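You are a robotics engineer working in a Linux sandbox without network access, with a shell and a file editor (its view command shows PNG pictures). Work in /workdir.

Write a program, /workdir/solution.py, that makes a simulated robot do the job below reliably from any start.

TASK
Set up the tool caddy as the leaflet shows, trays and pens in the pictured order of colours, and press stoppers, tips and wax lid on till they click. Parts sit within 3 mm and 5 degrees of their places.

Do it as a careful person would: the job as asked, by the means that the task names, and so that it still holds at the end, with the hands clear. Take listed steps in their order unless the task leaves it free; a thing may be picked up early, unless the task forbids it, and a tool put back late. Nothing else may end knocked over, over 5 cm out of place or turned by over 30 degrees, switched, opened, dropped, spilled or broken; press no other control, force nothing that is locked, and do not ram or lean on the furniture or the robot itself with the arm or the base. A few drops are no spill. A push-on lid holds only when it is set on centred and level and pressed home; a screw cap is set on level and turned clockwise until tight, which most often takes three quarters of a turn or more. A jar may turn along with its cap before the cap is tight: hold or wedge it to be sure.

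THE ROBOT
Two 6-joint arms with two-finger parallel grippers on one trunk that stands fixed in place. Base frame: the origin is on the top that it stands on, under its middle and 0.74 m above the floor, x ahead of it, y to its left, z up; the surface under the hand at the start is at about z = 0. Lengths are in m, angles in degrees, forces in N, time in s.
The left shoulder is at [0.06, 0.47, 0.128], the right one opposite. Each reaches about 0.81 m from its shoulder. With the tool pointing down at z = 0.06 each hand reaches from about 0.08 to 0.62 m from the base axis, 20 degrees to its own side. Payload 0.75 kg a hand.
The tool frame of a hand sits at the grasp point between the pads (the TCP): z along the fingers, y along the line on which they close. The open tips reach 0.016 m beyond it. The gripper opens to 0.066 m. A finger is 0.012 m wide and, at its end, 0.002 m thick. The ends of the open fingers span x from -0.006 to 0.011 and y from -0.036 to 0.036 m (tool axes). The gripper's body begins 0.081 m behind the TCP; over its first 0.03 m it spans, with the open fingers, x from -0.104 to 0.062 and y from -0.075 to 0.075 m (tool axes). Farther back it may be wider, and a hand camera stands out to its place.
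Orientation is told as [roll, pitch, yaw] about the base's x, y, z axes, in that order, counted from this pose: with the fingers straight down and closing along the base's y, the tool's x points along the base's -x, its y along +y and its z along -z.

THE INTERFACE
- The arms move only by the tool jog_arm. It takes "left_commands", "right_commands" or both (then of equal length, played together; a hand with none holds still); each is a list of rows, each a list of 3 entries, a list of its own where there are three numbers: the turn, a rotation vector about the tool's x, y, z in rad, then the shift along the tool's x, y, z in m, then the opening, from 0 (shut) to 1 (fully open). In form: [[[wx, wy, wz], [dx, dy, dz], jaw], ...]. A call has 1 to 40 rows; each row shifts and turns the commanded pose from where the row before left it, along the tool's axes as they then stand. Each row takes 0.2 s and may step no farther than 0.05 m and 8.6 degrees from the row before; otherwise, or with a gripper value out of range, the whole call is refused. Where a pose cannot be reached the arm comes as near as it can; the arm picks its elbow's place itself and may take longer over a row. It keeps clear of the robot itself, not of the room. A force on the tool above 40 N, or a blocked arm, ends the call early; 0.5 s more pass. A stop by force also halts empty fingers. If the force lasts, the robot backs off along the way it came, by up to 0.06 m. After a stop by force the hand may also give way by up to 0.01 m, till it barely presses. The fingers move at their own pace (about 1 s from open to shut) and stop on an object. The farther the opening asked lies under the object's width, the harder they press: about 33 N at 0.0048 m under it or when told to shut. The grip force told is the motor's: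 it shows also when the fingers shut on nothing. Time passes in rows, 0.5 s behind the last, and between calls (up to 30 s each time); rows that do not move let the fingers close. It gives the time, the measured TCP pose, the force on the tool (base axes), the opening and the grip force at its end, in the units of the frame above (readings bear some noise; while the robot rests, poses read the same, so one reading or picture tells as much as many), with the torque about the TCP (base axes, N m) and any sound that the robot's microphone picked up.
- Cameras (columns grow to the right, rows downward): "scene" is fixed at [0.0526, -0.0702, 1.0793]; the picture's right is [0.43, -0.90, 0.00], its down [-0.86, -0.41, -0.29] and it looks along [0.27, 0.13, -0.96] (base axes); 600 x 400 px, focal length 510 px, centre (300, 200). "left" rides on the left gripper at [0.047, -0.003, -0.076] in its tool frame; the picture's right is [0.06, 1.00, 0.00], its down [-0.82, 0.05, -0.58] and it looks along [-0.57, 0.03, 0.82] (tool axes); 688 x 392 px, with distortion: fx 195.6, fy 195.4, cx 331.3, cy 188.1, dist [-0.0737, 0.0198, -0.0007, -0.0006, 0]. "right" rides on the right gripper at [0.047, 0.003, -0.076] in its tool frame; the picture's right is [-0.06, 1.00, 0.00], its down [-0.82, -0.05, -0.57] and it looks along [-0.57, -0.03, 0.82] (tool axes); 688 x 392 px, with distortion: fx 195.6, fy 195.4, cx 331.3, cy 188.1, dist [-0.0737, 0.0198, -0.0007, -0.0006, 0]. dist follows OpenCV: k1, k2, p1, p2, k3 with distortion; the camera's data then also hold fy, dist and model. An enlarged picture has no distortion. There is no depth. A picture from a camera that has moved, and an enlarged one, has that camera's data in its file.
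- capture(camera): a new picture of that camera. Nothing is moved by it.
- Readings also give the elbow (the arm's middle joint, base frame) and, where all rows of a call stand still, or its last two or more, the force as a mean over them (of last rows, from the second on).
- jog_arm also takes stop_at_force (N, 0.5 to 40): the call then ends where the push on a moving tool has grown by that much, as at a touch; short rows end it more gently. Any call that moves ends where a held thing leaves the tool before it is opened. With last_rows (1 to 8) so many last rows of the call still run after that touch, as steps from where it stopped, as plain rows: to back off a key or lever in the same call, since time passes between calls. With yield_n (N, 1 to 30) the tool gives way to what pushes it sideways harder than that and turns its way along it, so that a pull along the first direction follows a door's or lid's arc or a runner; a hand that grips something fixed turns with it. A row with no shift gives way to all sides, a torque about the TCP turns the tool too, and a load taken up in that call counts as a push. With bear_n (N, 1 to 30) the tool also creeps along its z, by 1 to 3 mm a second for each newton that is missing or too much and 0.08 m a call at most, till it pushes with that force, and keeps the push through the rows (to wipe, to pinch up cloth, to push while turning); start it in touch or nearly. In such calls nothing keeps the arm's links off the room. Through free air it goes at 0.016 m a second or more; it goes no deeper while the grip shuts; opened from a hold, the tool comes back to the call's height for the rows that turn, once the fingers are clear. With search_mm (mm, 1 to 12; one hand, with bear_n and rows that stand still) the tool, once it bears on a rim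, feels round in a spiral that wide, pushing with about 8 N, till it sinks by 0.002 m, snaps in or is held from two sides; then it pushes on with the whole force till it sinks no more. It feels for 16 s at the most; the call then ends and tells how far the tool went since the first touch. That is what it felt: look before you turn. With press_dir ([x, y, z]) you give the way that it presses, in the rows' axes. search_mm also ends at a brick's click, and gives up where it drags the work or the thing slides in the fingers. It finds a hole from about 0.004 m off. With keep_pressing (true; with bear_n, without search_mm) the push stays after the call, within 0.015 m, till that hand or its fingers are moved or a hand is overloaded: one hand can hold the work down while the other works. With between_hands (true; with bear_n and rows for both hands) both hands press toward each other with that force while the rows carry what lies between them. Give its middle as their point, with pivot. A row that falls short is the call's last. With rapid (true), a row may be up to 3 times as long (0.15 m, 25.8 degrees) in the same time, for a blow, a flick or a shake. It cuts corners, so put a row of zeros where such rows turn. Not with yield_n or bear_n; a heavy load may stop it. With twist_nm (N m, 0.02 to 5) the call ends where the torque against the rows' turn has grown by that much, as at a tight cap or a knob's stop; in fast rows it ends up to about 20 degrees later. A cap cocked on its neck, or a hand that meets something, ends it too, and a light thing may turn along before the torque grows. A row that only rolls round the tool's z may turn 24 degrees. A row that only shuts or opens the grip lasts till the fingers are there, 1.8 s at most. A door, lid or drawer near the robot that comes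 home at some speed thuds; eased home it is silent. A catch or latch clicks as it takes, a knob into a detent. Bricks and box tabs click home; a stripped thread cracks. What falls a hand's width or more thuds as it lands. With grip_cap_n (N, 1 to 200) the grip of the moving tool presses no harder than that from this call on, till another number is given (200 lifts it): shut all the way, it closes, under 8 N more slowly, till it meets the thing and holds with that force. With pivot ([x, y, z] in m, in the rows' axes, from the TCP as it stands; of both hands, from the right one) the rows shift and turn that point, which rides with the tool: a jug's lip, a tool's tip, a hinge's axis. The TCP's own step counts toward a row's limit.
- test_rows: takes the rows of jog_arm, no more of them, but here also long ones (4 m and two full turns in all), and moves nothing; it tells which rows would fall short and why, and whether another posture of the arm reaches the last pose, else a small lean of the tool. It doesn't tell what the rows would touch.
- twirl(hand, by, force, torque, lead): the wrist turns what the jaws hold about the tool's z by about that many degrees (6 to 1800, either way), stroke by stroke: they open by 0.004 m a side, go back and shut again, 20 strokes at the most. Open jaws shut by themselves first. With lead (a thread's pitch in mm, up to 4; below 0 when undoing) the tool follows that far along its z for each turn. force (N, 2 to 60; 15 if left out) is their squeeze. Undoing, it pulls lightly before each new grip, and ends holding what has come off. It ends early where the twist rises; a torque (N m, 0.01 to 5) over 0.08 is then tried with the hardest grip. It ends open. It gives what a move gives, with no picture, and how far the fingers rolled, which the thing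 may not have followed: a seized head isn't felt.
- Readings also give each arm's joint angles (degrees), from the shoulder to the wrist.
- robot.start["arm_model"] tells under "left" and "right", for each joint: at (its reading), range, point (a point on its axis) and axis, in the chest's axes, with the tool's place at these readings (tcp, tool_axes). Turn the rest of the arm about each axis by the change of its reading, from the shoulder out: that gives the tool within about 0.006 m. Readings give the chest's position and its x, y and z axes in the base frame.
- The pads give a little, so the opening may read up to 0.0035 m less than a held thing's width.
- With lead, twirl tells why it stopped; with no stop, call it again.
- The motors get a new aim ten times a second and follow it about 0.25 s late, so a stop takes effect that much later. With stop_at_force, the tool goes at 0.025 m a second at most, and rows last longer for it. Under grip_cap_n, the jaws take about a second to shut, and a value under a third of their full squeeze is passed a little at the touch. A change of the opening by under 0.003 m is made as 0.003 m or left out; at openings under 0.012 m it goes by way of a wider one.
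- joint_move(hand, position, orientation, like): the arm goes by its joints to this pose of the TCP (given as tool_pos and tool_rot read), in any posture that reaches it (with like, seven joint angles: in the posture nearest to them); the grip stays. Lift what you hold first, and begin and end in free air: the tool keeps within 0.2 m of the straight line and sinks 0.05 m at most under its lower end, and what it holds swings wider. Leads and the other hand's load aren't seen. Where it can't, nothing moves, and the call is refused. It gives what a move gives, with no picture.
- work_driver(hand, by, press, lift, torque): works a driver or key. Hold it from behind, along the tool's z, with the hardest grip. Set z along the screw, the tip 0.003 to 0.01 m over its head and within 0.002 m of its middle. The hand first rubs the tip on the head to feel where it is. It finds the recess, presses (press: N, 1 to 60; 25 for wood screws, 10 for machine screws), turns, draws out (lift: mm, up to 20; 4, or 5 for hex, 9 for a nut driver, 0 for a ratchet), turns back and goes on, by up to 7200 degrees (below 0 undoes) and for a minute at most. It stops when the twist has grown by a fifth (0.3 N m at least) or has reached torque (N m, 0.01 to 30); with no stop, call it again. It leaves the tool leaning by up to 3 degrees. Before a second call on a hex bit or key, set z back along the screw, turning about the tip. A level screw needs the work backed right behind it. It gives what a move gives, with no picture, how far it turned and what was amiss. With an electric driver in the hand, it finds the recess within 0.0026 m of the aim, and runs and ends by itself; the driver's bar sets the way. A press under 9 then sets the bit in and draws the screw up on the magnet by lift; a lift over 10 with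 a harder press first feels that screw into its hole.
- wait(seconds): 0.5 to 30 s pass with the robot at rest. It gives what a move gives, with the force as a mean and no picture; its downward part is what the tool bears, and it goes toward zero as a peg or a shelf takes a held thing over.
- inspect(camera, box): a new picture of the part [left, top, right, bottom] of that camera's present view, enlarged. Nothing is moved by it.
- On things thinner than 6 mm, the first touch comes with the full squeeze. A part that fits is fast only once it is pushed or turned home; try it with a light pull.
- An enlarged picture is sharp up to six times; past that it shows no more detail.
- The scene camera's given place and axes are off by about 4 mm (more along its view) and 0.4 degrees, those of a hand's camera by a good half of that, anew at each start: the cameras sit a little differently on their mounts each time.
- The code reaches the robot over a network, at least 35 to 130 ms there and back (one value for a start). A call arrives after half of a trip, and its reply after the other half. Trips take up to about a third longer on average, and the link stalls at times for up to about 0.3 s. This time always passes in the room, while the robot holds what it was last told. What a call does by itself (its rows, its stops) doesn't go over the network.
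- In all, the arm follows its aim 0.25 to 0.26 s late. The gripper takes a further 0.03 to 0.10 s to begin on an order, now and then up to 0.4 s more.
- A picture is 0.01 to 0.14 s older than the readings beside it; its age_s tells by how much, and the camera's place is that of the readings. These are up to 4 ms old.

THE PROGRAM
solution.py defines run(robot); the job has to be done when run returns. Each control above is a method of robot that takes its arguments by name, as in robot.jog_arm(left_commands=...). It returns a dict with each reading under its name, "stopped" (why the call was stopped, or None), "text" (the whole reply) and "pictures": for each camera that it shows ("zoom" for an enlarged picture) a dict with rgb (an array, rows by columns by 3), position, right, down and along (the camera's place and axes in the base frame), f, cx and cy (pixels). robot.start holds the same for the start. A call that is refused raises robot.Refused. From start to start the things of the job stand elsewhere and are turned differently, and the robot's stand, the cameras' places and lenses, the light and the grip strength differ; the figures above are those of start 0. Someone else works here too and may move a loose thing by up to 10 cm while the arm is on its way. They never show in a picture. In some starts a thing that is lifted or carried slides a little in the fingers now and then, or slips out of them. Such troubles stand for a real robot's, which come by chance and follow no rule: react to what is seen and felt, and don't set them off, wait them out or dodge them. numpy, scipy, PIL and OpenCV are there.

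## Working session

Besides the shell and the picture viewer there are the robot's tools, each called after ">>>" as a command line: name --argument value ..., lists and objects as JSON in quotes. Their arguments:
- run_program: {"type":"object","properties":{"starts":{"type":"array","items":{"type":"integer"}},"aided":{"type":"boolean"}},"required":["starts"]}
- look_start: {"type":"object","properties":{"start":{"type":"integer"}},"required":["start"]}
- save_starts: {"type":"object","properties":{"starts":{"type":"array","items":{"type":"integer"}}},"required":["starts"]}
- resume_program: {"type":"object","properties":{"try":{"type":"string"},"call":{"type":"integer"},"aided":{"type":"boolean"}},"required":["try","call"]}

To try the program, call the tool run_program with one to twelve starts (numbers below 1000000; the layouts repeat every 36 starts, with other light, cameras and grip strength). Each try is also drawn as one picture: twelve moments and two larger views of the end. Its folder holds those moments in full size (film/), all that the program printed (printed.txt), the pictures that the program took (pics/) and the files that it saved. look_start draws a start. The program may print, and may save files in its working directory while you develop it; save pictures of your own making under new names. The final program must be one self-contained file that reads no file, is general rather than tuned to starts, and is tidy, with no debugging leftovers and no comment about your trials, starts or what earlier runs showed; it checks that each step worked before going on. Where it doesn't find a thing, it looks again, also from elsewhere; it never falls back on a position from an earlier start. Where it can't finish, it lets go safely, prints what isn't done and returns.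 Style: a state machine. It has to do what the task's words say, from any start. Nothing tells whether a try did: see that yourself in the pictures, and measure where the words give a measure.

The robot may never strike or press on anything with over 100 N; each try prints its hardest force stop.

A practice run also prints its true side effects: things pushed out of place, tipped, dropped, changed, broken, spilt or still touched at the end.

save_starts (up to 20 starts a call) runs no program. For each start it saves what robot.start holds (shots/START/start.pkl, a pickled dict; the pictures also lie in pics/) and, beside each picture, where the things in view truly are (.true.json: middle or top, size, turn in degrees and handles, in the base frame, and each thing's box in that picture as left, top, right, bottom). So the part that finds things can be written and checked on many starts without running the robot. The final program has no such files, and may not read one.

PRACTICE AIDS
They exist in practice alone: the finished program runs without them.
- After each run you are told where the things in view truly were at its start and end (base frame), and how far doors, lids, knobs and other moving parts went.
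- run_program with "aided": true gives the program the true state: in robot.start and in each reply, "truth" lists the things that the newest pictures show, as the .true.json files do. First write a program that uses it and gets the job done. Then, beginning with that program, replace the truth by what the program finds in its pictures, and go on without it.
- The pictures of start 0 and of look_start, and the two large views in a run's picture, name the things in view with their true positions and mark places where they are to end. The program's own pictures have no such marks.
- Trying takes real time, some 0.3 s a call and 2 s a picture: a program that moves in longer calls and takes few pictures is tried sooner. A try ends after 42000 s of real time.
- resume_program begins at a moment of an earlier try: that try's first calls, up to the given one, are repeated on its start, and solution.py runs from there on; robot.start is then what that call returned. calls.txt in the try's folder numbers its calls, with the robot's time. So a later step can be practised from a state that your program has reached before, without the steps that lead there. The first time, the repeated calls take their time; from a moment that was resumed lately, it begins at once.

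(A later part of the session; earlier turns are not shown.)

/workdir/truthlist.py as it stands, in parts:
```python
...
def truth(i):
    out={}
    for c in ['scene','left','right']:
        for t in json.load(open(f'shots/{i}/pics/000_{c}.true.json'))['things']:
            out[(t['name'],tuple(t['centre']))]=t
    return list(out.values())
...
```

```bash
cd /workdir && cat src/sight.py
```

```text
from arm import *

# ------------------------------------------------------------------- seeing

# Hue (degrees), the spread allowed in it, and the least saturation, with the table taken as grey.
COLOURS = {"pink": (-33, 15, 0.25), "wax": (-13, 13, 0.4), "red": (-1, 12, 0.5), "orange": (25, 11, 0.66),
           "wood": (28, 13, 0.3), "yellow": (53, 12, 0.5), "green": (130, 28, 0.3), "teal": (180, 22, 0.3),
           "blue": (227, 20, 0.35), "purple": (270, 22, 0.35)}


def ramp(x, middle, width):
    return np.clip(0.5 + (x - middle) / width, 0, 1)


def hsv(image):
    return cv2.split(cv2.cvtColor(np.ascontiguousarray(image, np.float32), cv2.COLOR_RGB2HSV))


def hue_gap(hue, colour):
    return np.abs((hue - COLOURS[colour][0] + 180) % 360 - 180)


def surroundings(value, size):
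    """The median brightness within about size pixels."""
    shrink = max(1.0, size / 25)
    small = cv2.resize(value, None, fx=1 / shrink, fy=1 / shrink, interpolation=cv2.INTER_AREA)
    small = cv2.medianBlur(np.clip(small * 80, 1, 255).astype(np.uint8), int(size / shrink) | 1)
    return cv2.resize(small.astype(np.float32) / 80, value.shape[::-1])


def likeness(image, colour, size=100):
    """How much each pixel of a balanced image looks like a colour, from 0 to 1."""
    hue, saturation, value = hsv(image)
    if colour == "white":
        return ramp(value / surroundings(value, size), 1.25, 0.2) * ramp(-saturation, -0.24, 0.08)
    _, span, least = COLOURS[colour]
    return ramp(-hue_gap(hue, colour), -span, 6) * ramp(saturation, least, 0.1) * ramp(value, 0.16, 0.08)


def table_grey(views):
    """The table's colour in one camera: the commonest in its views of the table."""
    pixels = np.vstack([v.rgb[::8, ::8].reshape(-1, 3) for v in views]).astype(np.float32) + 1
    pixels = pixels[pixels.sum(1) > 0.6 * np.median(pixels.sum(1))]
    cast = np.log(pixels[:, [0, 2]] / pixels[:, 1:2])
    middle = np.median(cast, 0)
    for radius in (0.2, 0.15, 0.1, 0.1, 0.07):
        near = np.linalg.norm(cast - middle, axis=1) < radius
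        middle = cast[near].mean(0)
    return (np.exp([middle[0], 0, middle[1]]) * np.median(pixels[near, 1])).astype(np.float32)


def balanced(view):
    """The view's colours as shares of the table's."""
    if "balanced" not in view.cache:
        view.cache["balanced"] = cv2.GaussianBlur(view.rgb.astype(np.float32), (0, 0), 0.8) / view.arm.grey
    return view.cache["balanced"]


def finger_mask(view):
    """The pixels that the hand's own fingers cover."""
    if "fingers" not in view.cache:
        tool = view.pose @ inv(view.arm.mount)
        heights = np.r_[FINGER[:-1, 0], -0.06]
        view.cache["fingers"] = cover(view, [apply(tool, finger_corners(view.opening, side, heights[k:k + 2]))
                                             for side in (-1, 1) for k in range(3)], 6)
    return view.cache["fingers"]


def flatten(views, plane, shape, cell, masks=None):
    """The views laid on a plane (x along columns, y along rows): balanced colours and what is seen."""
    columns, rows = (np.arange(n, dtype=np.float32) * cell for n in shape[::-1])
    image, best = np.zeros(shape + (3,), np.float32), np.zeros(shape, np.float32)
    for view, mask in zip(views, masks or [finger_mask(v) for v in views]):
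        M = inv(view.pose) @ plane
        H = np.array([[view.f, 0, view.centre[0]], [0, view.f, view.centre[1]], [0, 0, 1]]) @ M[:3, [0, 1, 3]]
        warp = lambda a, how: cv2.warpPerspective(a, H * [cell, cell, 1], shape[::-1], flags=how | cv2.WARP_INVERSE_MAP)
        free = np.pad(1 - mask[1:-1, 1:-1], 1)
        ex, ey, ez = inv(M)[:3, 3]
        ahead = M[2, 0] * columns + M[2, 1] * rows[:, None] + M[2, 3] > 0.02
        steep = ez ** 2 / ((columns - ex) ** 2 + (rows[:, None] - ey) ** 2 + ez ** 2) * ahead * warp(free, cv2.INTER_NEAREST)
        better = steep > best
        if better.any():
            image[better], best[better] = warp(balanced(view), cv2.INTER_LINEAR)[better], steep[better]
    return image, best > 0.08


def caddy_guesses(views, low, high, count=3):
    """Poses of the caddy-sized wooden rectangles that the views show between two corners, best first."""
    cell, size = 0.005, 76
    plane = pose(None, [low[0] - size * cell / 2, low[1] - size * cell / 2, 0.018])
    shape = tuple((np.subtract(high, low)[::-1] / cell).astype(int) + size)
    image, seen = flatten(views, plane, shape, cell)
    wood = (2 * likeness(image, "wood") - 1).astype(np.float32) * seen
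    x, y = np.meshgrid(*[(np.arange(size) - size / 2 + 0.5) * cell] * 2)
    angles = np.arange(0, 180, 4) * RAD
    scores = []
    for a in angles:
        beyond = np.maximum(np.abs(x * math.cos(a) + y * math.sin(a)) - CADDY.half[0],
                            np.abs(y * math.cos(a) - x * math.sin(a)) - CADDY.half[1])
        stencil = np.where(beyond < 0, 1.0, -1.0 * (beyond < 0.03)).astype(np.float32)
        scores.append(cv2.matchTemplate(wood, stencil, cv2.TM_CCORR) / np.abs(stencil).sum())
    score, turn = np.max(scores, 0), np.argmax(scores, 0)
    found = []
    for _ in range(count):
        _, best, _, (column, row) = cv2.minMaxLoc(score)
        place = np.r_[np.add(low, (np.array([column, row]) - 0.5) * cell), 0]
        found.append((best, pose(rz(angles[turn[row, column]]), place)))
        cv2.circle(score, (column, row), 24, -1, -1)
    return found


def fit_caddy(view, guess, doubt, blockers=(), mask=None):
    """The caddy's pose as one view shows it, from a guess that may be off by doubt (m)."""
    masks = [finger_mask(view) if mask is None else mask]
    loose = spread(0.03, 6)
    fit = Fit(guess)
    if doubt > 0.004:
        fit = fit_pose([view], CADDY.group, guess, loose, min(doubt, 0.012), blockers, masks, doubt * (doubt > 0.008))
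    return fit_pose([view], CADDY.group, fit.T, loose, 0.004, blockers, masks)


def seek_caddy(view, near, blockers=(), mask=None):
    """The best fit of the caddy anywhere within 0.12 m of a point."""
    guess = caddy_guesses([view], near[:2] - 0.12, near[:2] + 0.12, 1)[0][1]
    best = Fit(guess)
    for turn in (0, 180, 5, 185, -5, 175):
        fit = fit_caddy(view, guess @ pose(rz(turn * RAD)), 0.025, blockers, mask)
        best = max(best, fit, key=lambda f: f.score)
        if best.score > 0.8:
            break
    return best


class Calibration:
    """Finds the arms' errors, and the caddy's place, from the caddy's pose in their cameras."""

    def __init__(self, arms):
        self.arms, self.sightings, self.places = arms, [], []

    def begin(self, T):
        """Starts a new place of the caddy."""
        self.places.append(np.array([T[0, 3], T[1, 3], heading(T[:3, 0])]))

    @staticmethod
    def standing(place):
        return pose(rz(place[2]), [place[0], place[1], 0])

    @property
    def caddy(self):
        return self.standing(self.places[-1])

    def add(self, view, fit):
        doubt = np.linalg.inv(fit.information + spread(0.03, 6))
        self.sightings.append((view.arm, view.q, inv(view.pose) @ fit.T, doubt, len(self.places) - 1))
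        for _ in range(3 if len(self.sightings) < 12 else 1):
            self.improve()

    def improve(self):
        size = len(Arm.SPREAD)
        prior = 1 / np.r_[Arm.SPREAD, Arm.SPREAD, np.full(3 * len(self.places), 1.0)] ** 2
        H = np.diag(prior)
        g = -prior * np.r_[self.arms[0].errors, self.arms[1].errors, np.zeros(3 * len(self.places))]
        for arm, q, seen, doubt, number in self.sightings:
            caddy, camera = self.standing(self.places[number]), arm.camera(q)
            axes, points, _ = arm.chain.frames(q + arm.zeros)
            turns = np.vstack([np.eye(3), axes @ arm.stand[:3, :3].T, camera[:3, :3].T])
            about = np.vstack([[apply(arm.stand, arm.chain.shoulder)] * 3, apply(arm.stand, points), [camera[:3, 3]] * 3])
            swing = np.c_[np.cross(turns, caddy[:3, 3] - about), turns]
            motions = np.vstack([np.eye(3, 6), swing[:9], np.c_[camera[:3, :3].T, np.zeros((3, 3))], swing[9:]])
            into = np.kron(np.eye(2), caddy[:3, :3].T)
            J = np.zeros((6, len(g)))
            first = size * self.arms.index(arm)
            J[:, first:first + size] = into @ motions.T
            J[:, 2 * size + 3 * number:][:, :3] = -into[:, [0, 1, 5]]
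            joints = J[:, first + 6:first + 12]
            miss = offset_of(caddy, camera @ seen)
            W = np.linalg.inv(doubt + joints @ joints.T * (0.04 * RAD) ** 2)
            W /= 1 + (miss @ W @ miss / 30 if len(self.sightings) > 8 else 0)
            H += J.T @ W @ J
            g -= J.T @ W @ miss
        step = np.linalg.solve(H, g)
        for k, arm in enumerate(self.arms):
            arm.calibrate(arm.errors + step[k * size:(k + 1) * size])
        self.places = [p + d for p, d in zip(self.places, step[2 * size:].reshape(-1, 3))]


# -------------------------------------------------------------- the leaflet

# The leaflet's frame lies in the middle of its lower edge: x to the reader's right, y up the sheet.
SHEET = np.array([0.42, 0.297])
SHEET_LEAN = rz(-90 * RAD) @ rx(60 * RAD)
# Printed areas, in mm from the top left corner, with their darkness.
INK = [(0.5, [(12, 6), (187, 6), (187, 26), (12, 26)]), (1.0, [(14, 90), (32, 56), (104, 80), (88, 112)]),
       (0.6, [(114, 88), (132, 58), (204, 80), (186, 112)]), (0.5, [(214, 88), (232, 58), (304, 80), (286, 112)]),
       (0.4, [(311, 64), (382, 92), (372, 117), (311, 117)]), (0.4, [(10, 162), (81, 182), (74, 203), (10, 203)]),
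       (0.5, [(125, 181), (136, 162), (193, 176), (182, 201)]), (0.5, [(226, 181), (236, 162), (291, 176), (280, 201)]),
       (1.0, [(64, 265), (80, 237), (154, 258), (139, 286)]), (1.0, [(254, 220), (362, 220), (362, 286), (254, 286)])]
TRAYS_DRAWN = [[(u, v) for u in range(c - 5, c + 6) for v in range(254, 276, 2)] for c in (268, 294, 320, 346)]
PENS_DRAWN = [[(u + j, v + k) for j in range(-4, 5) for k in range(-4, 5)]
              for u, v in ((90, 225), (106, 230), (122, 235))]


def on_sheet(uv):
    return level((np.asarray(uv, float) * MM - [SHEET[0] / 2, SHEET[1]]) * [1, -1], 0)


def sheet_picture(views, T, cell, border):
    """The views laid on the leaflet's plane, the right way up, with a border (mm) round the sheet."""
    plane = T @ pose(rx(math.pi), on_sheet([-np.asarray(border)])[0])
    shape = tuple(((SHEET + 2 * MM * np.asarray(border)) / cell).astype(int)[::-1])
    return flatten(views, plane, shape, cell)


def ink_contrast(image, seen, cell):
    """Darkness against the surroundings, so that shadows don't count."""
    seen = seen.astype(np.float32)
    dark = -np.log(image.mean(2) + 0.05) * seen
    blur = lambda a: cv2.GaussianBlur(a, (0, 0), 0.03 / cell)
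    return np.clip(dark - blur(dark) / (blur(seen) + 1e-3), -0.4, 0.6) * seen


def ink_stencil(cell):
    fine = np.zeros((297, 420), np.float32)
    for darkness, corners in INK:
        cv2.fillConvexPoly(fine, np.array(corners), darkness)
    stencil = cv2.resize(fine, None, fx=MM / cell, fy=MM / cell, interpolation=cv2.INTER_AREA)
    return stencil - cv2.GaussianBlur(stencil, (0, 0), 0.03 / cell)


def match_sheet(views, T, cell, border):
    """Slides the leaflet's print over the plane of T: the correlation and the pose at the best place."""
    stencil = ink_stencil(cell)
    contrast = ink_contrast(*sheet_picture(views, T, cell, border), cell)
    power = cv2.matchTemplate(contrast ** 2, np.ones_like(stencil), cv2.TM_CCORR) + 0.004 * stencil.size
    _, score, _, place = cv2.minMaxLoc(cv2.matchTemplate(contrast, stencil, cv2.TM_CCORR) / np.sqrt(power))
    slide = np.array(place) * cell - np.asarray(border) * MM
    return score / np.linalg.norm(stencil), T @ pose(None, [slide[0], -slide[1], 0])


def find_leaflet(views):
    """The leaflet's pose and how well its print matches."""
    standing = lambda x, y, turn: pose(rz(turn) @ SHEET_LEAN, [x, y, 0.004])
    tries = [match_sheet(views, standing(x, 0.05, turn * RAD), 0.006, (550, 12))
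             for x in np.arange(0.3, 0.72, 0.03) for turn in range(-24, 25, 8)]
    score, T = max(tries, key=lambda t: t[0])
    for step, turn in ((0.016, 4), (0.008, 2), (0.004, 1)):
        x, y, now = T[0, 3], T[1, 3], heading(-T[:3, 2])
        tries = [match_sheet(views, standing(x + i * step, y, now + j * turn * RAD), 0.003, (30, 3))
                 for i in (-1, 0, 1) for j in (-1, 0, 1)]
        score, T = max(tries, key=lambda t: t[0])
    return T, score


def read_order(view, leaflet, kind, drawn):
    """The colours in which one view shows a row of drawn parts, and the least certainty among them."""
    T = match_sheet([view], leaflet, 0.002, (12, 12))[1]
    image, seen = sheet_picture([view], T, MM, (0, 0))
    if not all(seen[int(v), int(u)] for spots in drawn for u, v in spots):
        return None, 0.0
    image = image / np.percentile(image[seen], 70, axis=0)
    hue, saturation, _ = (a[0] for a in hsv([[sample(image, np.array(spots)).mean(0) for spots in drawn]]))
    table = {colour: ramp(-saturation, -0.18, 0.1) if colour == "white" else
             ramp(-hue_gap(hue, colour), -35, 30) * ramp(saturation, 0.03, 0.04) for colour in kind.colours}
    order = max(itertools.permutations(kind.colours), key=lambda o: sum(table[c][k] for k, c in enumerate(o)))
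    return list(order), min(table[c][k] for k, c in enumerate(order))


# ---------------------------------------------------------- finding a part

def outline(view, kind, T):
    return cv2.convexHull(view.project(apply(T, kind.face)).astype(np.float32))[:, 0]


def patches(view, kind, colour, mask):
    """The patches of a part's colour in a view: box, the likeness in it, and the place on the table."""
    scale = view.pixels_per_m(view.on_level([view.width / 2, view.height / 2], 0))
    like = likeness(balanced(view), colour, max(0.06, 4 * kind.half.max()) * scale) * (mask == 0)
    joined = cv2.morphologyEx((like > 0.5).astype(np.uint8), cv2.MORPH_CLOSE, np.ones((int(0.004 * scale) | 1,) * 2, np.uint8))
    count, labels, stats, centres = cv2.connectedComponentsWithStats(joined)
    a, b, c = np.sort(2 * kind.half)
    for number in range(1, count):
        place = view.on_level(centres[number], a / 2)
        size = view.pixels_per_m(place)
        if 0.2 * a * b < stats[number, 4] / size ** 2 < 2.5 * b * c and size > 500:
            low = np.maximum(stats[number, :2] - int(0.6 * c * size), 0)
            high = stats[number, :2] + stats[number, 2:4] + int(0.6 * c * size)
            window = np.s_[low[1]:high[1], low[0]:high[0]]
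            yield low, (labels[window] == number).astype(np.float32), mask[window] == 0, centres[number]


def overlap(view, kind, T, low, patch, free):
    """Slides a part's outline over a patch: the share that they have in common, and the pose there."""
    corners = outline(view, kind, T)
    shrink = min(1.0, 40 / np.ptp(corners, axis=0).max())
    origin = corners.min(0) - 1 / shrink
    stencil = np.zeros(tuple((np.ptp(corners, axis=0) * shrink + 3).astype(int)[::-1]), np.uint8)
    cv2.fillConvexPoly(stencil, np.round((corners - origin) * shrink * 16).astype(np.int32), 1, shift=4)
    stencil = stencil.astype(np.float32)
    small = lambda a: np.pad(cv2.resize(a.astype(np.float32), None, fx=shrink, fy=shrink, interpolation=cv2.INTER_AREA), 22)
    patch, free = small(patch), small(free)
    common = cv2.matchTemplate(patch, stencil, cv2.TM_CCORR)
    shown = cv2.matchTemplate(free, stencil, cv2.TM_CCORR)
    share = common / (patch.sum() + 0.7 * shown + 0.3 * stencil.sum() - common)
    _, best, _, place = cv2.minMaxLoc(share)
    middle = apply(T, kind.face.mean(0))
    moved = view.on_level(view.project(middle) + (np.array(place) - 22) / shrink + low - origin, middle[2])
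    return best, shifted(T, moved - middle)


def fit_resting(views, kind, T, reach, blockers=(), masks=None):
    """Fits a part that rests at about the height and tilt of T."""
    into = np.kron(np.eye(2), T[:3, :3])
    height = 0.0004 if len(views) == 1 else 0.002
    prior = into.T @ spread([0.01, 0.01, height], [1.5, 1.5, 15]) @ into
    return fit_pose(views, kind.group, T, prior, reach, blockers, masks or [finger_mask(v) for v in views])


def on_bare_table(view, kind, T):
    """The share of the ring round a part that has no colour of its own."""
    corners = cv2.convexHull(view.project(apply(T, kind.hull)).astype(np.float32))[:, 0]
    out = corners - corners.mean(0)
    ring = corners + out / np.linalg.norm(out, axis=1, keepdims=True) * 0.006 * view.pixels_per_m(T[:3, 3])
    return float((hsv(sample(balanced(view), ring[None]))[1] < 0.25).mean())


def sightings(view, kind, colour, mask, rests, near=None, within=0.13):
    """Fits of a part to the patches of its colour; each has a merit of up to 2.3."""
    found = []
    for low, patch, free, centre in patches(view, kind, colour, mask):
        if near is not None and np.linalg.norm((view.on_level(centre, near[2]) - near)[:2]) > within:
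            continue
        tries = []
        for R, floor, turns in rests:
            height = apply(kind.resting(R, np.zeros(3), floor), kind.middle)[2]
            tries += [overlap(view, kind, kind.resting(rz(a * RAD) @ R, view.on_level(centre, height), floor), low, patch, free)
                      for a in turns]
        tries = sorted((t for t in tries if t[0] > 0.45), key=lambda t: -t[0])
        fits = []
        for share, T in tries:
            if len(fits) < 4 and share > tries[0][0] - 0.15 and all(gap(T, other)[1] > 25 * RAD for _, _, other in fits):
                fits.append((fit_resting([view], kind, T, 0.004, masks=[mask]), share, T))
        if fits:
            fit, share, _ = max(fits, key=lambda f: f[0].score + 0.5 * f[1])
            fit.merit = fit.score + share + 0.3 * (kind is PEN or on_bare_table(view, kind, fit.T))
            found.append(fit)
    return found
```

```bash
cd /workdir && cat src/world.py src/plan.py
```

```text
from sight import *

# ------------------------------------------------------ the room and routes

TRAVEL_MARGIN = 0.018
CLUTTER_HEIGHT = 0.12
MAP_LOW, MAP_HIGH, MAP_CELL = np.array([-0.1, -0.85]), np.array([0.85, 0.95]), 0.004


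def block(T, low, high):
    """An obstacle: the pose of a box's middle and half its size."""
    return T @ pose(None, np.add(low, high) / 2), np.subtract(high, low) / 2


def block_corners(box):
    return apply(box[0], box_points(-box[1], box[1], 10.0))


def beam(a, b, radius):
    along = unit(b - a)
    side = unit(np.cross(along, [0.01, 0.02, 1]))
    return block(pose(np.c_[along, side, np.cross(along, side)], a), [-radius] * 3,
                 [np.linalg.norm(b - a) + radius, radius, radius])


def distances(P, boxes):
    """The distance from each point to the nearest box; inside one, it is below zero."""
    frames, halves = np.array([b[0] for b in boxes]), np.array([b[1] for b in boxes])
    beyond = np.abs((P - frames[:, None, :3, 3]) @ frames[:, :3, :3]) - halves[:, None]
    return (np.linalg.norm(np.maximum(beyond, 0), axis=2) + np.minimum(beyond.max(2), 0)).min(0)


HAND_BODY = np.vstack([box_points(low, high, 0.02) for low, high in HAND_BOXES])


def hand_points(opening):
    """Points over the hand in its own frame, and the room that each one needs."""
    heights = np.array([15.3, 9, 2, -8, -20, -32, -45, -62]) * MM
    fingers = np.stack([finger_corners(opening, side, heights).reshape(2, -1, 3) for side in (-1, 1)], 1)
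    fingers = np.vstack([(fingers[0] + s * (fingers[1] - fingers[0])).reshape(-1, 3) for s in (0, 1 / 3, 2 / 3, 1)])
    return np.vstack([fingers, HAND_BODY]), np.r_[0.0008 + 0.07 * (0.0153 - fingers[:, 2]), np.full(len(HAND_BODY), 0.008)]


class World:
    """What is known of the table, and routes for the arms that keep clear of it."""

    def __init__(self, arms):
        self.arms, self.things = arms, []
        self.caddy = self.leaflet = self.clutter = None
        self.pen_rest = {}
        self.random = np.random.default_rng(0)
        self.hands = {}

    def fixtures(self):
        boxes = [block(np.eye(4), [-0.04, -0.045, 0], [0.065, 0.045, 0.08]),
                 block(np.eye(4), [-0.04, -0.035, 0], [0.055, 0.035, 1.2])]
        for arm in self.arms:
            foot = arm.chain.shoulder * [1, 1, 0]
            boxes += [block(pose(rz(turn * RAD), foot), [-0.1, -0.042, 0], [0.1, 0.042, 0.015]) for turn in (0, 45, 90, 135)]
            boxes.append(block(pose(None, foot), [-0.06, -0.06, 0], [0.06, 0.06, 0.17]))
        if self.leaflet is not None:
            boxes.append(block(self.leaflet, [-0.216, -0.006, -0.17], [0.216, 0.303, 0.006]))
        return boxes

    def arm_blocks(self, arm):
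        """The boxes round an arm where it is parked."""
        _, points, tool = arm.chain.frames(arm.parking)
        return ([beam(points[1], points[2], 0.05), beam(points[2], points[3], 0.045),
                 block(tool, [-0.03, -0.06, -0.08], [0.03, 0.06, 0.016])] + [block(tool, *b) for b in HAND_BOXES])

    def caddy_blocks(self):
        if self.caddy is None:
            return []
        return [block(self.caddy, [-0.132, -0.083, 0], [0.132, 0.083, 0.018]),
                block(self.caddy, [-0.132, 0.03, 0], [0.054, 0.083, 0.034])]

    def obstacles(self, arm, skip=()):
        """The boxes that an arm has to keep clear of."""
        boxes = self.fixtures() + self.caddy_blocks() + sum(self.pen_rest.values(), [])
        boxes += [b for other in self.arms if other is not arm for b in self.arm_blocks(other)]
        return boxes + [(t.T @ pose(None, t.kind.middle), t.kind.half + 0.002 * (not t.seated)) for t in self.things
                        if t.T is not None and t not in skip and t is not arm.thing]

    def free(self, P, boxes):
        """The distance from each point to the table, the boxes and whatever else stands about."""
        low, high = P.min(0) - 0.06, P.max(0) + 0.06
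        spans = [(T[:3, 3], np.abs(T[:3, :3]) @ half) for T, half in boxes]
        near = [b for b, (middle, span) in zip(boxes, spans) if (middle + span > low).all() and (middle - span < high).all()]
        room = np.minimum(P[:, 2], distances(P, near) if near else 0.06)
        if self.clutter is None:
            return room
        beside = sample(self.clutter, (P[:, :2] - MAP_LOW) / MAP_CELL)
        return np.minimum(room, np.hypot(beside, np.maximum(P[:, 2] - CLUTTER_HEIGHT, 0)))

    def room(self, arm, q, boxes, opening, load=None):
        """How much more room than it needs the arm has at q; load is the points of what it holds."""
        key = round(opening, 3)
        if key not in self.hands:
            self.hands[key] = hand_points(key)
        P, need = self.hands[key]
        _, joints, T = arm.chain.frames(q + arm.zeros)
        forearm = apply(arm.stand, joints[3] + np.linspace(0, 0.8, 8)[:, None] * (joints[2] - joints[3]))
        if load is not None:
            P, need = np.vstack([P, load]), np.r_[need, np.full(len(load), 0.002)]
        P, need = np.vstack([apply(arm.stand @ T, P), forearm]), np.r_[need, np.full(len(forearm), 0.05)]
        return float((self.free(P, boxes) - need).min())

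    def route(self, arm, goal, opening):
        """Joint readings that take the arm to the goal with room to spare, or None."""
        boxes = self.obstacles(arm)
        load = apply(arm.hold, arm.thing.kind.skin) if arm.thing else None
        room = lambda q: self.room(arm, q, boxes, opening, load)

        def way_out(q):
            T, best = arm.tool(q), (room(q), [q])
            for way in (Z, unit(Z - T[:3, 2]), -T[:3, 2], unit(Z + unit((arm.chain.shoulder - T[:3, 3]) * [1, 1, 0]))):
                path, least = [q], min(room(q), 0) - 0.002
                while best[0] < TRAVEL_MARGIN and len(path) < 16:
                    step = arm.solve(shifted(T, way * 0.012 * len(path)))
                    if step is None or np.abs(step - path[-1]).max() > 0.4 or room(step) < least:
                        break
                    path = path + [step]
                    best = max(best, (room(step) - 0.0002 * len(path), path), key=lambda b: b[0])
            return best

        (first, up), (last, down) = way_out(arm.q), way_out(goal)
        margin = min(TRAVEL_MARGIN, first, last) - 0.003

        def clear(a, b):
            count = int(np.abs(b - a) @ [0.6, 0.6, 0.45, 0.2, 0.25, 0.12] / 0.025) + 2
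            return all(room(a + (b - a) * k / count) >= margin for k in self.random.permutation(np.arange(1, count)))

        a, b = up[-1], down[-1]
        for vias in self.detours(arm, a, b):
            stops = [a] + vias + [b]
            if all(room(q) >= margin for q in vias) and all(clear(p, q) for p, q in zip(stops, stops[1:])):
                corners = [q for via in vias for q in (via, via)]
                return up[1:] + [a] * (len(up) > 1) + corners + [b] * (len(down) > 1) + down[::-1]
        return None

    def detours(self, arm, a, b):
        """Lists of stops between two postures, the shortest first."""
        yield []
        raised = lambda q, by: arm.solve(shifted(arm.tool(q), by))
        options = []
        for height in (0.03, 0.06, 0.1, 0.15, 0.22):
            for back in (0, 0.07, 0.14):
                by = np.array([-back, 0, height])
                options += [[raised(a + (b - a) * s, by)] for s in (0.5, 0.25, 0.75)]
                options += [[raised(a, by)], [raised(b, by)], [raised(a, by), raised(b, by)]]
        for _ in range(150):
            stops = a + (b - a) * np.sort(self.random.random((2, 1)), 0) + self.random.normal([0, -0.3, 0, 0, 0, 0], 0.35, (2, 6))
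            options.append([arm.solve(arm.tool(q)) for q in stops])
        length = lambda vias: np.linalg.norm(np.diff([a] + vias + [b], axis=0) * [3, 3, 3, 1, 1, 1], axis=1).sum()
        yield from sorted((vias for vias in options if all(q is not None for q in vias)), key=length)

    def in_sight(self, eye, points, boxes):
        """Whether no box stands between the eye and the points."""
        lines = points + np.linspace(0.012, 0.4, 50)[:, None, None] * (eye - points) / np.linalg.norm(eye - points, axis=1, keepdims=True)
        lines = lines[np.linalg.norm(lines - points, axis=2) < np.linalg.norm(eye - points, axis=1)]
        return distances(lines, boxes).min() > 0.001

    def vantages(self, arm, target, distance, tilts, skip=(), lowest=0.0):
        """Postures from which the camera sees a target, with the direction from the target to the camera."""
        boxes, found = self.obstacles(arm), []
        screens = self.obstacles(arm, skip)
        for tilt in tilts:
            for bearing in range(0, 360, 30) if tilt else [0]:
                way = rz(bearing * RAD) @ ry(tilt * RAD) @ Z
                eye = target + distance * way
                if self.in_sight(eye, target[None], screens):
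                    poses = [arm.aimed(eye, target, rz(roll * RAD) @ X) for roll in range(10, 360, 30)]
                    found += [(arm.solve(T), way) for T in poses if T[2, 3] > lowest]
        found = [(q, way) for q, way in found if q is not None]
        return found, lambda q: self.room(arm, q, boxes, FULL_OPENING) > TRAVEL_MARGIN

    def screen(self, view, skip=(), caddy=True):
        """The pixels of a view that the robot, the leaflet, the caddy and the known parts cover."""
        boxes = self.fixtures() + (self.caddy_blocks() if caddy else [])
        boxes += [b for arm in self.arms if arm is not view.arm for b in self.arm_blocks(arm)]
        _, joints, _ = view.arm.chain.frames(view.q)
        bodies = [block_corners(b) for b in boxes + [beam(joints[1], joints[2], 0.045)]]
        bodies += [apply(t.T, t.kind.hull) for t in self.things if t.T is not None and t not in skip]
        return cover(view, bodies, 2) | finger_mask(view)

    def put(self, thing, T):
        """Notes where a part lies, and the piece of the rest under a pen that lies on it."""
        thing.T = T
        if thing.kind is PEN and abs(T[2, 2]) < 0.1 and abs(T[2, 3] - PEN_REST_FLOOR - 0.007) < 0.003:
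            foot = pose(rz(heading(T[:3, 2])), T[:3, 3] * [1, 1, 0])
            self.pen_rest[thing] = [block(foot, [x0, -0.03, 0], [x1, 0.03, z]) for x0, x1, z in PEN_REST]

    def map_clutter(self, views):
        """Notes where coloured things stand that aren't the job's."""
        shape = tuple(((MAP_HIGH - MAP_LOW) / MAP_CELL).astype(int)[::-1])
        rest = [block_corners(b) for b in sum(self.pen_rest.values(), [])]
        masks = [cv2.dilate(self.screen(v) | cover(v, rest), np.ones((19, 19), np.uint8)) for v in views]
        image, seen = flatten(views, pose(None, np.r_[MAP_LOW, 0]), shape, MAP_CELL, masks)
        _, saturation, value = hsv(image)
        there = (seen & (saturation > 0.33) & (value > 0.2)).astype(np.uint8)
        there = cv2.morphologyEx(there, cv2.MORPH_OPEN, np.ones((3, 3), np.uint8))
        self.clutter = cv2.distanceTransform(1 - there, cv2.DIST_L2, 5) * MAP_CELL
from world import *

# -------------------------------------------------------- choosing a grasp

HOVER = 0.035
SPARE = 0.016
LET_GO = 0.007


class Grasp:
    """An arm's hold on a part: the tool's pose in the part's frame."""

    def __init__(self, arm, G, width, cost):
        self.arm, self.G, self.width, self.cost = arm, G, width, cost


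def grasps(kind, T, arms):
    """The ways to take hold of a part that rests at T, closing on a level line."""
    R, foot = T[:3, :3], apply(T, kind.hull)[:, 2].min()
    upright = abs(R[2, 2]) > 0.7
    for number, (axis, point, width) in enumerate(kind.grips):
        if axis is not None:
            lines = [R @ axis, -R @ axis]
        elif upright:
            lines = [R @ rz(a * RAD) @ X for a in range(0, 360, 20)]
        else:
            lines = [unit(np.cross(R[:, 2], Z)), unit(np.cross(Z, R[:, 2]))]
        for y in (y for y in lines if abs(y[2]) < 0.4):
            for tilt in np.arange(-45, 46, 15) if upright else np.arange(-60, 61, 7.5):
                z = rot(y * tilt * RAD) @ unit(y * y[2] - Z)
                x = np.cross(y, z)
                end = apply(T, point) + 0.0015 * z
                end += z / z[2] * max(0, foot + kind.lowest - end[2] + 0.005 * abs(x[2]))
                G = inv(T) @ pose(np.c_[x, y, z], end) @ pose(None, -FINGER_END)
                yield from (Grasp(arm, G, width, 0.2 * number) for arm in arms)


def strain(arm, tool):
    """The cost of working at a tool pose; infinite out of reach."""
    q = arm.solve(tool)
    if q is None:
        return math.inf
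    near_limit = np.array([55 * RAD - q[2], 30 * RAD - q[4], 15 * RAD - arm.chain.margin(q), abs(q[3]) - 100 * RAD])
    return math.acos(min(1, -tool[2, 2])) ** 2 + 5 * (np.maximum(near_limit, 0) ** 2).sum()


class Planner:
    """Picks the arm, the grasp and where the part goes next: its seat, or a better spot on the table."""

    def __init__(self, world, thing):
        self.world, self.thing, self.kind = world, thing, thing.kind
        self.boxes = {arm: world.obstacles(arm, [thing]) for arm in world.arms}

    def possible(self, grasp, T, spare, rise):
        """Whether the hand can come straight down to the part at T, with its fingers that much apart."""
        arm, tool = grasp.arm, T @ grasp.G
        path = [arm.solve(shifted(tool, Z * h)) for h in (0, rise / 2, rise)]
        return (all(q is not None for q in path) and np.abs(np.diff(path, axis=0)).max() < 0.5
                and all(self.world.room(arm, q, self.boxes[arm], grasp.width + spare) >= 0 for q in path))

    def picks(self, T):
        """The grasps that work on the part at T, cheapest first."""
        options = [(g.cost + strain(g.arm, T @ g.G), g) for g in grasps(self.kind, T, self.world.arms)]
        options = sorted((o for o in options if o[0] < math.inf), key=lambda o: o[0])
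        return [(cost, g) for cost, g in options if self.possible(g, T, SPARE, HOVER)]

    def seatings(self, grasp, seat):
        """The part's poses in its seat that this grasp can reach, cheapest first, each with its cost."""
        options = []
        for k in range(self.kind.turns):
            T = seat @ pose(rz(2 * math.pi * k / self.kind.turns))
            tool = T @ grasp.G
            if tool[2, 2] < -0.45:
                options.append((strain(grasp.arm, tool) + 0.4 * max(0, -tool[2, 0]), T))
        return sorted((o for o in options if o[0] < math.inf), key=lambda o: o[0])

    def seating(self, grasp, seat):
        return next((o for o in self.seatings(grasp, seat) if self.possible(grasp, o[1], LET_GO, self.kind.sink + 0.03)), None)

    def direct(self, picks, seat):
        """The cheapest grasp that takes the part to its seat: cost, grasp and the part's pose there."""
        best = None
        for cost, grasp in picks:
            if best and cost > best[0]:
                break
            options = self.seatings(grasp, seat)
            if options and (best is None or cost + options[0][0] < best[0]):
                found = self.seating(grasp, seat)
                if found and (best is None or cost + found[0] < best[0]):
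                    best = cost + found[0], grasp, found[1]
        return best

    def spots(self, R, count):
        """Poses on free parts of the table, turned at random about the upright."""
        world = self.world
        places = level(world.random.uniform([0.15, -0.4], [0.52, 0.5], (8 * count, 2)), 0)
        boxes = self.boxes[world.arms[0]] + self.boxes[world.arms[1]]
        room = np.minimum(distances(places, boxes), sample(world.clutter, (places[:, :2] - MAP_LOW) / MAP_CELL))
        places = places[room > np.linalg.norm(self.kind.half) + 0.03][:count]
        return [self.kind.resting(rz(world.random.uniform(0, 2 * math.pi)) @ R, p) for p in places]

    def by_table(self, picks, seat):
        """The cheapest move to a spot on the table from which the part can go to its seat."""
        spots = self.spots(self.thing.T[:3, :3], 250)
        finals = [(self.seating(g, seat), g) for g in grasps(self.kind, spots[0], self.world.arms)] if spots else []
        finals = sorted(((found[0] + g.cost, g) for found, g in finals if found), key=lambda o: o[0])[:40]
        options = []
        for T in spots:
            legs = [sorted(((cost + strain(g.arm, T @ g.G), g) for cost, g in leg), key=lambda o: o[0])[:3]
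                    for leg in (picks[:40], finals)]
            far = np.linalg.norm(T[:3, 3] - self.thing.T[:3, 3]) + np.linalg.norm(T[:3, 3] - seat[:3, 3])
            options += [(a + b + 0.5 * far, first, second, T) for a, first in legs[0] for b, second in legs[1] if a + b < math.inf]
        for cost, first, second, T in sorted(options, key=lambda o: o[0])[:300]:
            if self.possible(first, T, LET_GO, HOVER) and self.possible(second, T, SPARE + 0.01, HOVER):
                return cost, first, T
        return None

    def choose(self, seat):
        """The grasp, the part's next pose, and whether that is its seat; None if there is no way."""
        picks = self.picks(self.thing.T)
        best = self.direct(picks, seat)
        if best:
            return best[1], best[2], True
        best = self.by_table(picks, seat)
        return best and (best[1], best[2], False)
```

```bash
cd /workdir && cat t7.py; echo ------; cat t6.py; echo ------; cat t2.py; echo -----; cat t3.py; echo -----; cat dev.py; echo ----; cat replay.py; ls runs; ls v | head -50
```

```text
# offline check of the planner on all layouts from the truth
from dev import *
from plan import *
from mont import load
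from truthlist import truth
import time
leaf=pickle.load(open('leaf.pkl','rb'))
class R: pass
def setup(i):
    r=R(); r.start=load(i); arms=[Arm(r,'left'),Arm(r,'right')]; w=World(arms); tr=truth(i)
    c=[t for t in tr if t['name']=='tool caddy'][0]; w.caddy=pose(rz(c['yaw']*RAD),c['centre'][:2]+[0])
    w.leaflet=pose(rz(heading(leaf[i][:3,0])+math.pi/2)@SHEET_LEAN,[leaf[i][0,3],leaf[i][1,3],0.004]); w.clutter=np.ones((450,237),np.float32)
    for kind,name,R0,fl in ((TRAY,'spouted tray',np.eye(3),0),(STOPPER,'spout stopper',rx(90*RAD),0),(POT,'wax pot',np.eye(3),0),(LID,'wax pot lid',np.eye(3),0),(PEN,'resin pen',rx(90*RAD),0.012),(TIP,'placer tip',ry(90*RAD),0)):
        for k,t in enumerate([t for t in tr if t['name']==name]):
            th=Thing(kind,kind.colours[k]); w.things.append(th); w.put(th,kind.resting(rz(t['yaw']*RAD)@R0,np.array(t['centre']),fl))
            th.seat={TRAY:lambda:TRAY_SEATS[k],STOPPER:lambda:TRAY_SEATS[k]@STOPPER_SEAT,POT:lambda:POT_SEAT,LID:lambda:POT_SEAT@LID_SEAT,PEN:lambda:PEN_SEATS[k],TIP:lambda:PEN_SEATS[k]@TIP_SEAT}[kind]()
    return w
if __name__=='__main__':
  for i in map(int,sys.argv[1:]):
    w=setup(i); out=[]; t0=time.time()
    for th in w.things:
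        seat=w.caddy@th.seat; s=th.kind.name[:2]+':'
        for n in range(3):
            p=Planner(w,th).choose(seat)
            if not p: s+='FAIL'; break
            g,T,final=p; tilt=lambda T:round(math.degrees(math.acos(min(1,-T[2,2])))*(1 if T[2,0]>=0 else -1))
            s+=g.arm.name[0].upper()+(f'{tilt(th.T@g.G)}/{tilt(T@g.G)}' if tilt(th.T@g.G) or tilt(T@g.G) else '')+('' if final else '>'); th.T=T
            if final: break
        th.T=seat; th.seated=True; out.append(s)
    print(i,*out,round(time.time()-t0),flush=True)
------
from t7 import *
for i in (2,8,26,30,11,13,15,17,29,33):
    w=setup(i)
    for th in w.things:
        seat=w.caddy@th.seat; P=Planner(w,th); picks=P.picks(th.T)
        if not picks or not P.choose(seat):
            G=list(grasps(th.kind,th.T,w.arms)); reach=[g for g in G if g.arm.solve(th.T@g.G) is not None]
            best=max([(w.room(g.arm,g.arm.solve(th.T@g.G),P.boxes[g.arm],g.width+SPARE),g.arm.name) for g in reach],default=None)
            print(i,th.kind.name,th.middle.round(3),'yaw',round(heading(th.T[:3,0])/RAD),'picks',len(picks),'reach',len(reach),best,'leaf',w.leaflet[:2,3].round(3),'in leaf',apply(inv(w.leaflet),th.middle).round(3),'caddy',w.caddy[:2,3],round(heading(w.caddy[:3,0])/RAD),th.seat[:2,3])
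        th.T=seat; th.seated=True
------
from replay import *
from sight import *
import time
cal=pickle.load(open('cal3.pkl','rb')); leaf=pickle.load(open('leaf.pkl','rb')); ims=[]
def prepared(s):
    L,arms,views=load_log(f'runs/014_start{s}/log.pkl')
    for n,a in arms.items(): a.calibrate(cal[s]['err'][n]); a.grey=cal[s]['grey'][n]
    refresh(views); return L,arms,views
if __name__=='__main__':
  for s in (2,3,4,5,7):
    L,arms,views=prepared(s); t0=time.time()
    V=[v for v in views if v.tag=='survey' and v.pose[0,3]>0.3]
    T,sc=find_leaflet(V); print(s,round(sc,2),T[:3,3],heading(T[:3,0])/RAD,leaf[s][:3,3],heading(leaf[s][:3,0])/RAD,time.time()-t0)
    ims.append(np.clip(sheet_picture(V,T,0.001,(20,20))[0]*110,0,255).astype(np.uint8))
  sheet(ims,'v/a.png',3,460)
-----
from t2 import *
from truthlist import truth
ALL=range(0,360,12)
R={TRAY:[(np.eye(3),0,ALL)],STOPPER:[(rx(90*RAD),0,ALL)],TIP:[(ry(90*RAD),0,ALL)],PEN:[(rx(90*RAD),0.012,range(0,360,6))],POT:[(np.eye(3),0,[0])],LID:[(np.eye(3),0,[0])]}
for s in (2,3,5):
    L,arms,views=prepared(s); t0=time.time()
    V=[v for v in views if v.tag=='survey']
    T,sc=find_leaflet([v for v in V if v.pose[0,3]>0.3]); print(s,sc,time.time()-t0); t0=time.time()
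    for v in views:
        if v.tag=='leaf': print('  ',read_order(v,T,TRAY,TRAYS_DRAWN),read_order(v,T,PEN,PENS_DRAWN))
    tr=np.array([t['centre'] for t in truth(s)]); off=cal[s]['caddy']@inv(L['C']); tr=apply(off,tr)
    masks=[finger_mask(v)|cover(v,[apply(T,on_sheet([(-5,-5),(425,-5),(425,300),(-5,300)])),apply(cal[s]['caddy'],CADDY.corners)],1) for v in V]
    for kind in R:
        for col in dict.fromkeys(kind.colours):
            F=[f for v,m in zip(V,masks) for f in sightings(v,kind,col,m,R[kind])]
            groups=[]
            for f in sorted(F,key=lambda f:-f.score-f.share):
                p=apply(f.T,kind.middle); g=[g for g in groups if np.linalg.norm(g[0]-p)<0.02]
                if g: g[0][1].append(f)
                else: groups.append((p,[f]))
            print('  ',kind.name,col,' | '.join(f"{'OK' if np.linalg.norm(tr-p,axis=1).min()<0.012 else str(p[:2].round(2))} {fs[0].score:.2f}/{fs[0].share:.2f} n{len(fs)}" for p,fs in groups[:7]))
    print(time.time()-t0)
-----
"""development helpers (not part of the final program)"""
import sys,pickle,json,glob,os
sys.path.insert(0,'/workdir/src')
from geom import *
np.set_printoptions(precision=4,suppress=True,linewidth=200)
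def campose(p): return pose(np.array([p['right'],p['down'],p['along']]).T,p['position'])
def proj(p,P):
    c=apply(inv(campose(p)),np.atleast_2d(P)); x=c[:,:2]/c[:,2:]
    if 'dist' in p:
        k1,k2,p1,p2,k3=p['dist']; r2=(x**2).sum(1,keepdims=True)
        x=x*(1+k1*r2+k2*r2**2)
    return x*[p['f'],p.get('fy',p['f'])]+[p['cx'],p['cy']]
def sheet(ims,path,cols=3,w=600):
    ims=[cv2.resize(i,(w,int(w*i.shape[0]/i.shape[1])),interpolation=cv2.INTER_AREA if i.shape[1]>w else cv2.INTER_CUBIC) for i in ims]
    h=max(i.shape[0] for i in ims)
    ims=[np.pad(i,((0,h-i.shape[0]),(0,0),(0,0))) for i in ims]
    while len(ims)%cols: ims.append(np.zeros_like(ims[0]))
    cv2.imwrite(path,np.vstack([np.hstack(ims[r:r+cols]) for r in range(0,len(ims),cols)])[...,::-1])
def last_run(k=-1): return sorted(glob.glob('/workdir/runs/*_start*'),key=lambda s:int(os.path.basename(s).split('_')[0]))[k]
def scatter(x,y,c=None,title='',w=300,h=230,line=False):
    im=np.full((h,w,3),255,np.uint8); x=np.asarray(x,float); y=np.asarray(y,float)
    x0,x1,y0,y1=x.min(),x.max()+1e-9,y.min(),y.max()+1e-9
    f=lambda a,b:(int(35+(a-x0)/(x1-x0)*(w-45)),int(h-20-(b-y0)/(y1-y0)*(h-40)))
    if y0<0<y1: cv2.line(im,f(x0,0),f(x1,0),(190,190,190))
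    if x0<0<x1: cv2.line(im,f(0,y0),f(0,y1),(190,190,190))
    cols=[(0,0,220),(220,0,0),(0,150,0),(200,140,0),(150,0,150),(0,150,150)]
    for i in range(len(x)): cv2.circle(im,f(x[i],y[i]),2,cols[int(c[i])%6 if c is not None else 0],-1)
    for t,p in [(title,(60,12)),(f'{y1:.3g}',(0,24)),(f'{y0:.3g}',(0,h-20)),(f'{x0:.3g}',(30,h-4)),(f'{x1:.3g}',(w-45,h-4))]: cv2.putText(im,t,p,0,0.4,(0,0,0))
    return im
----
"""dev: load survey logs"""
from dev import *
from arm import *
from parts import *
class Fake: pass
def load_log(path):
    L=pickle.load(open(path,'rb')); r=Fake(); r.start=L['start']
    arms={n:Arm(r,n) for n in ('left','right')}
    views=[]
    for d in L['views']:
        a=arms[d['h']]; v=View(d['pic'],a.camera(d['q'])); v.arm,v.q,v.opening,v.tag=a,d['q'],d['opening'],d['tag']; views.append(v)
    return L,arms,views
def refresh(views):
    for v in views: v.pose=v.arm.camera(v.q)
002_start1
004_start13
005_start13
006_start13
007_start13
008_start13
009_start13
010_start0
010_start3
010_start5
011_start0
011_start1
012_start0
013_start0
013_start1
013_start2
013_start4
014_start0
014_start1
014_start2
014_start3
014_start4
014_start5
014_start6
014_start7
015_start0
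016_start0
017_start0
a.png
b.png
c.png
m0.png
m1.png
m2.png
m3.png
ref.png
```

View /workdir/start0/pics/000_scene.png

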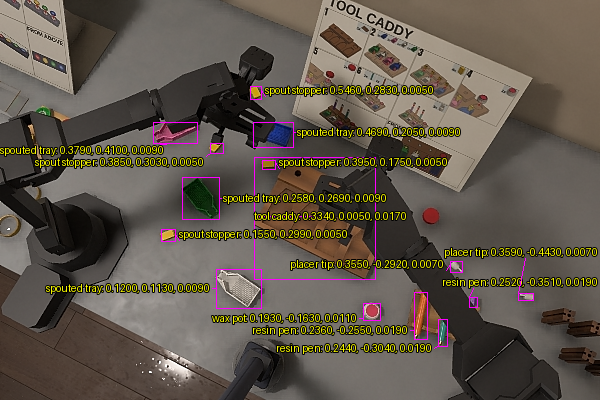

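View /workdir/v/ref.png

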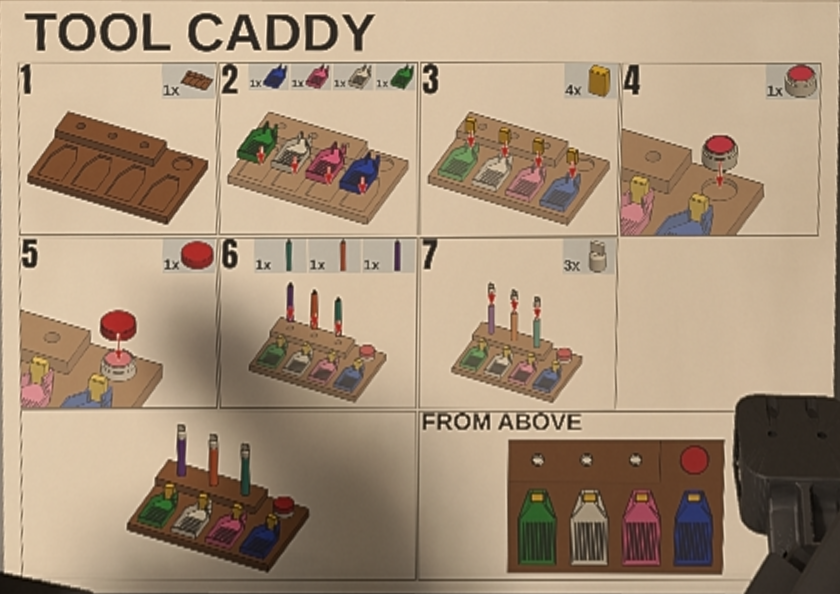

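```bash
cd /workdir && cat truthlist.py mont.py solution.py; ls shots/0 shots/0/pics; python -c "
from truthlist import truth
for t in truth(0): print(t)
"; ls runs/017_start0; nproc; free -g
```

```text
import json,glob,numpy as np
from mont import load
def truth(i):
    out={}
    for c in ['scene','left','right']:
        for t in json.load(open(f'shots/{i}/pics/000_{c}.true.json'))['things']:
            out[(t['name'],tuple(t['centre']))]=t
    return list(out.values())
if __name__=='__main__':
  names={}
  for i in range(36):
    T=truth(i); d=load(i)
    c=[t for t in T if t['name']=='tool caddy'][0]
    p=[t for t in T if t['name']=='resin pen']
    print(i,len(T),'caddy',c['centre'],c['yaw'],'pen',p[0]['centre'] if p else None,p[0]['yaw'] if p else None,'cam',d['pictures']['scene']['position'],d['pictures']['scene']['f'],d['arm_model']['left']['point'][1],d['arm_model']['right']['point'][1])
    for t in T: names.setdefault(t['name'],[]).append(t)
  for n,l in names.items():
    C=np.array([t['centre'] for t in l]);print(n,len(l),C.min(0),C.max(0),set(tuple(t['size']) for t in l),set(t['tilt'] for t in l), set(k for t in l for k in t))
import pickle,numpy as np,cv2,sys
def load(i): return pickle.load(open(f'shots/{i}/start.pkl','rb'))
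if __name__=='__main__':
  for k in range(4):
    ims=[load(i)['pictures']['scene']['rgb'] for i in range(9*k,9*k+9)]
    m=np.vstack([np.hstack(ims[3*r:3*r+3]) for r in range(3)])
    cv2.imwrite(f'v/m{k}.png',m[...,::-1])
import sys,time; sys.path.insert(0,'/workdir')
from dev import *
from arm import *
def run(robot):
    a=Arm(robot,'left'); log=[]; rng=np.random.default_rng(0)
    K=np.array([300,330,330,90,90,60.])
    def show(tag):
        r=a.reply; T=a.tool(); J=a.chain.jacobian(a.q); w=np.r_[a.force,r['left_ft_torque']]
        log.append((tag,a.q.copy(),a.aim.copy(),w,a.play(a.q),J,apply(T,FINGER_END)))
    for n,(R,x,y) in enumerate([(TOOL_DOWN,0.54,0.42),(rx(40*RAD)@rz(90*RAD)@TOOL_DOWN,0.50,0.52),(ry(35*RAD)@TOOL_DOWN,0.28,0.38)]):
        P=lambda z: pose(R,np.array([x,y,z])-R@FINGER_END)
        a.reset(a.solve(P(0.14))); a.follow(a.line(a.tool(),P(0.03)),0.0); a.send([a.aim]*3); show(f'{n}top')
        f0=a.force.copy()
        for z in range(27,-30,-3):
            a.follow([a.solve(P(z/1000))]*3,free=False); show(f'{n}down')
            if a.force[2]-f0[2]>2.5: break
        base=a.aim.copy(); axes,pts,T=a.chain.frames(a.q); Jp=np.cross(axes,apply(T,FINGER_END)-pts)
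        def push(F,tag):
            ok=a.send([base+Jp@np.array(F,float)/K]*3); show(f'{n}{tag}'); return ok
        for f in (3,6,10,15,20,15,10,6,3,0,3,6,10,14): push([0,0,-f],'z')
        for k in range(14): push([rng.uniform(-5,5),rng.uniform(-5,5),-14],'lat')
        push([0,0,0],'z'); a.follow([a.solve(P(0.05)),a.solve(P(0.14))])
        pickle.dump(log,open('log.pkl','wb'))
shots/0:
pics
start.pkl

shots/0/pics:
000_left.json
000_left.png
000_left.true.json
000_right.json
000_right.png
000_right.true.json
000_scene.json
000_scene.png
000_scene.true.json
{'name': 'tool caddy', 'centre': [0.334, 0.005, 0.017], 'size': [0.264, 0.166, 0.034], 'yaw': -91.0, 'tilt': 0, 'foot_top_z': [0.0, 0.034], 'box': [285, 58, 478, 170]}
{'name': 'spouted tray', 'centre': [0.258, 0.269, 0.009], 'size': [0.045, 0.092, 0.017], 'yaw': 154.0, 'tilt': 0, 'foot_top_z': [0.0, 0.017], 'box': [527, 33, 610, 93]}
{'name': 'spouted tray', 'centre': [0.12, 0.113, 0.009], 'size': [0.045, 0.092, 0.017], 'yaw': -9.0, 'tilt': 0, 'foot_top_z': [0.0, 0.017]}
{'name': 'spouted tray', 'centre': [0.379, 0.41, 0.009], 'size': [0.045, 0.092, 0.017], 'yaw': 52.0, 'tilt': 0, 'foot_top_z': [0.0, 0.017], 'box': [554, 112, 642, 167]}
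{'name': 'spouted tray', 'centre': [0.469, 0.205, 0.009], 'size': [0.045, 0.092, 0.017], 'yaw': 5.0, 'tilt': 0, 'foot_top_z': [0.0, 0.017]}
{'name': 'resin pen', 'centre': [0.252, -0.351, 0.019], 'size': [0.014, 0.014, 0.112], 'yaw': -80.0, 'tilt': 90, 'foot_top_z': [0.011, 0.027], 'box': [93, 21, 166, 115]}
{'name': 'resin pen', 'centre': [0.236, -0.255, 0.019], 'size': [0.014, 0.014, 0.112], 'yaw': -80.0, 'tilt': 90, 'foot_top_z': [0.011, 0.027], 'box': [160, 1, 219, 101]}
{'name': 'resin pen', 'centre': [0.244, -0.304, 0.019], 'size': [0.014, 0.014, 0.112], 'yaw': -80.0, 'tilt': 90, 'foot_top_z': [0.011, 0.027], 'box': [126, 12, 192, 108]}
{'name': 'wax pot', 'centre': [0.193, -0.163, 0.011], 'size': [0.034, 0.034, 0.021], 'yaw': 42.0, 'tilt': 0, 'foot_top_z': [0.0, 0.021], 'box': [234, -7, 267, 30]}
{'name': 'spout stopper', 'centre': [0.385, 0.303, 0.005], 'size': [0.016, 0.01, 0.028], 'yaw': 79.0, 'tilt': 90, 'foot_top_z': [0.0, 0.01], 'box': [520, 135, 542, 152]}
{'name': 'spout stopper', 'centre': [0.155, 0.299, 0.005], 'size': [0.016, 0.01, 0.028], 'yaw': -133.0, 'tilt': 90, 'foot_top_z': [0.0, 0.01], 'box': [657, -72, 695, -51]}
{'name': 'spout stopper', 'centre': [0.546, 0.283, 0.005], 'size': [0.016, 0.01, 0.028], 'yaw': -39.0, 'tilt': 90, 'foot_top_z': [0.0, 0.01]}
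{'name': 'spout stopper', 'centre': [0.395, 0.175, 0.005], 'size': [0.016, 0.01, 0.028], 'yaw': 30.0, 'tilt': 90, 'foot_top_z': [0.0, 0.01], 'box': [453, 142, 472, 152]}
{'name': 'placer tip', 'centre': [0.362, -0.171, 0.007], 'size': [0.014, 0.014, 0.026], 'yaw': 131.0, 'tilt': 90, 'foot_top_z': [0.0, 0.014], 'box': [264, 130, 277, 145]}
{'name': 'placer tip', 'centre': [0.355, -0.292, 0.007], 'size': [0.014, 0.014, 0.026], 'yaw': -114.0, 'tilt': 90, 'foot_top_z': [0.0, 0.014], 'box': [195, 131, 214, 143]}
{'name': 'placer tip', 'centre': [0.359, -0.443, 0.007], 'size': [0.014, 0.014, 0.026], 'yaw': 107.0, 'tilt': 90, 'foot_top_z': [0.0, 0.014], 'box': [120, 138, 137, 148]}
calls.txt
film
film.png
log.pkl
pics
printed.txt
solution.py
2
               total        used        free      shared  buff/cache   available
Mem:               3           0           3           0           0           3
Swap:              0           0           0
```

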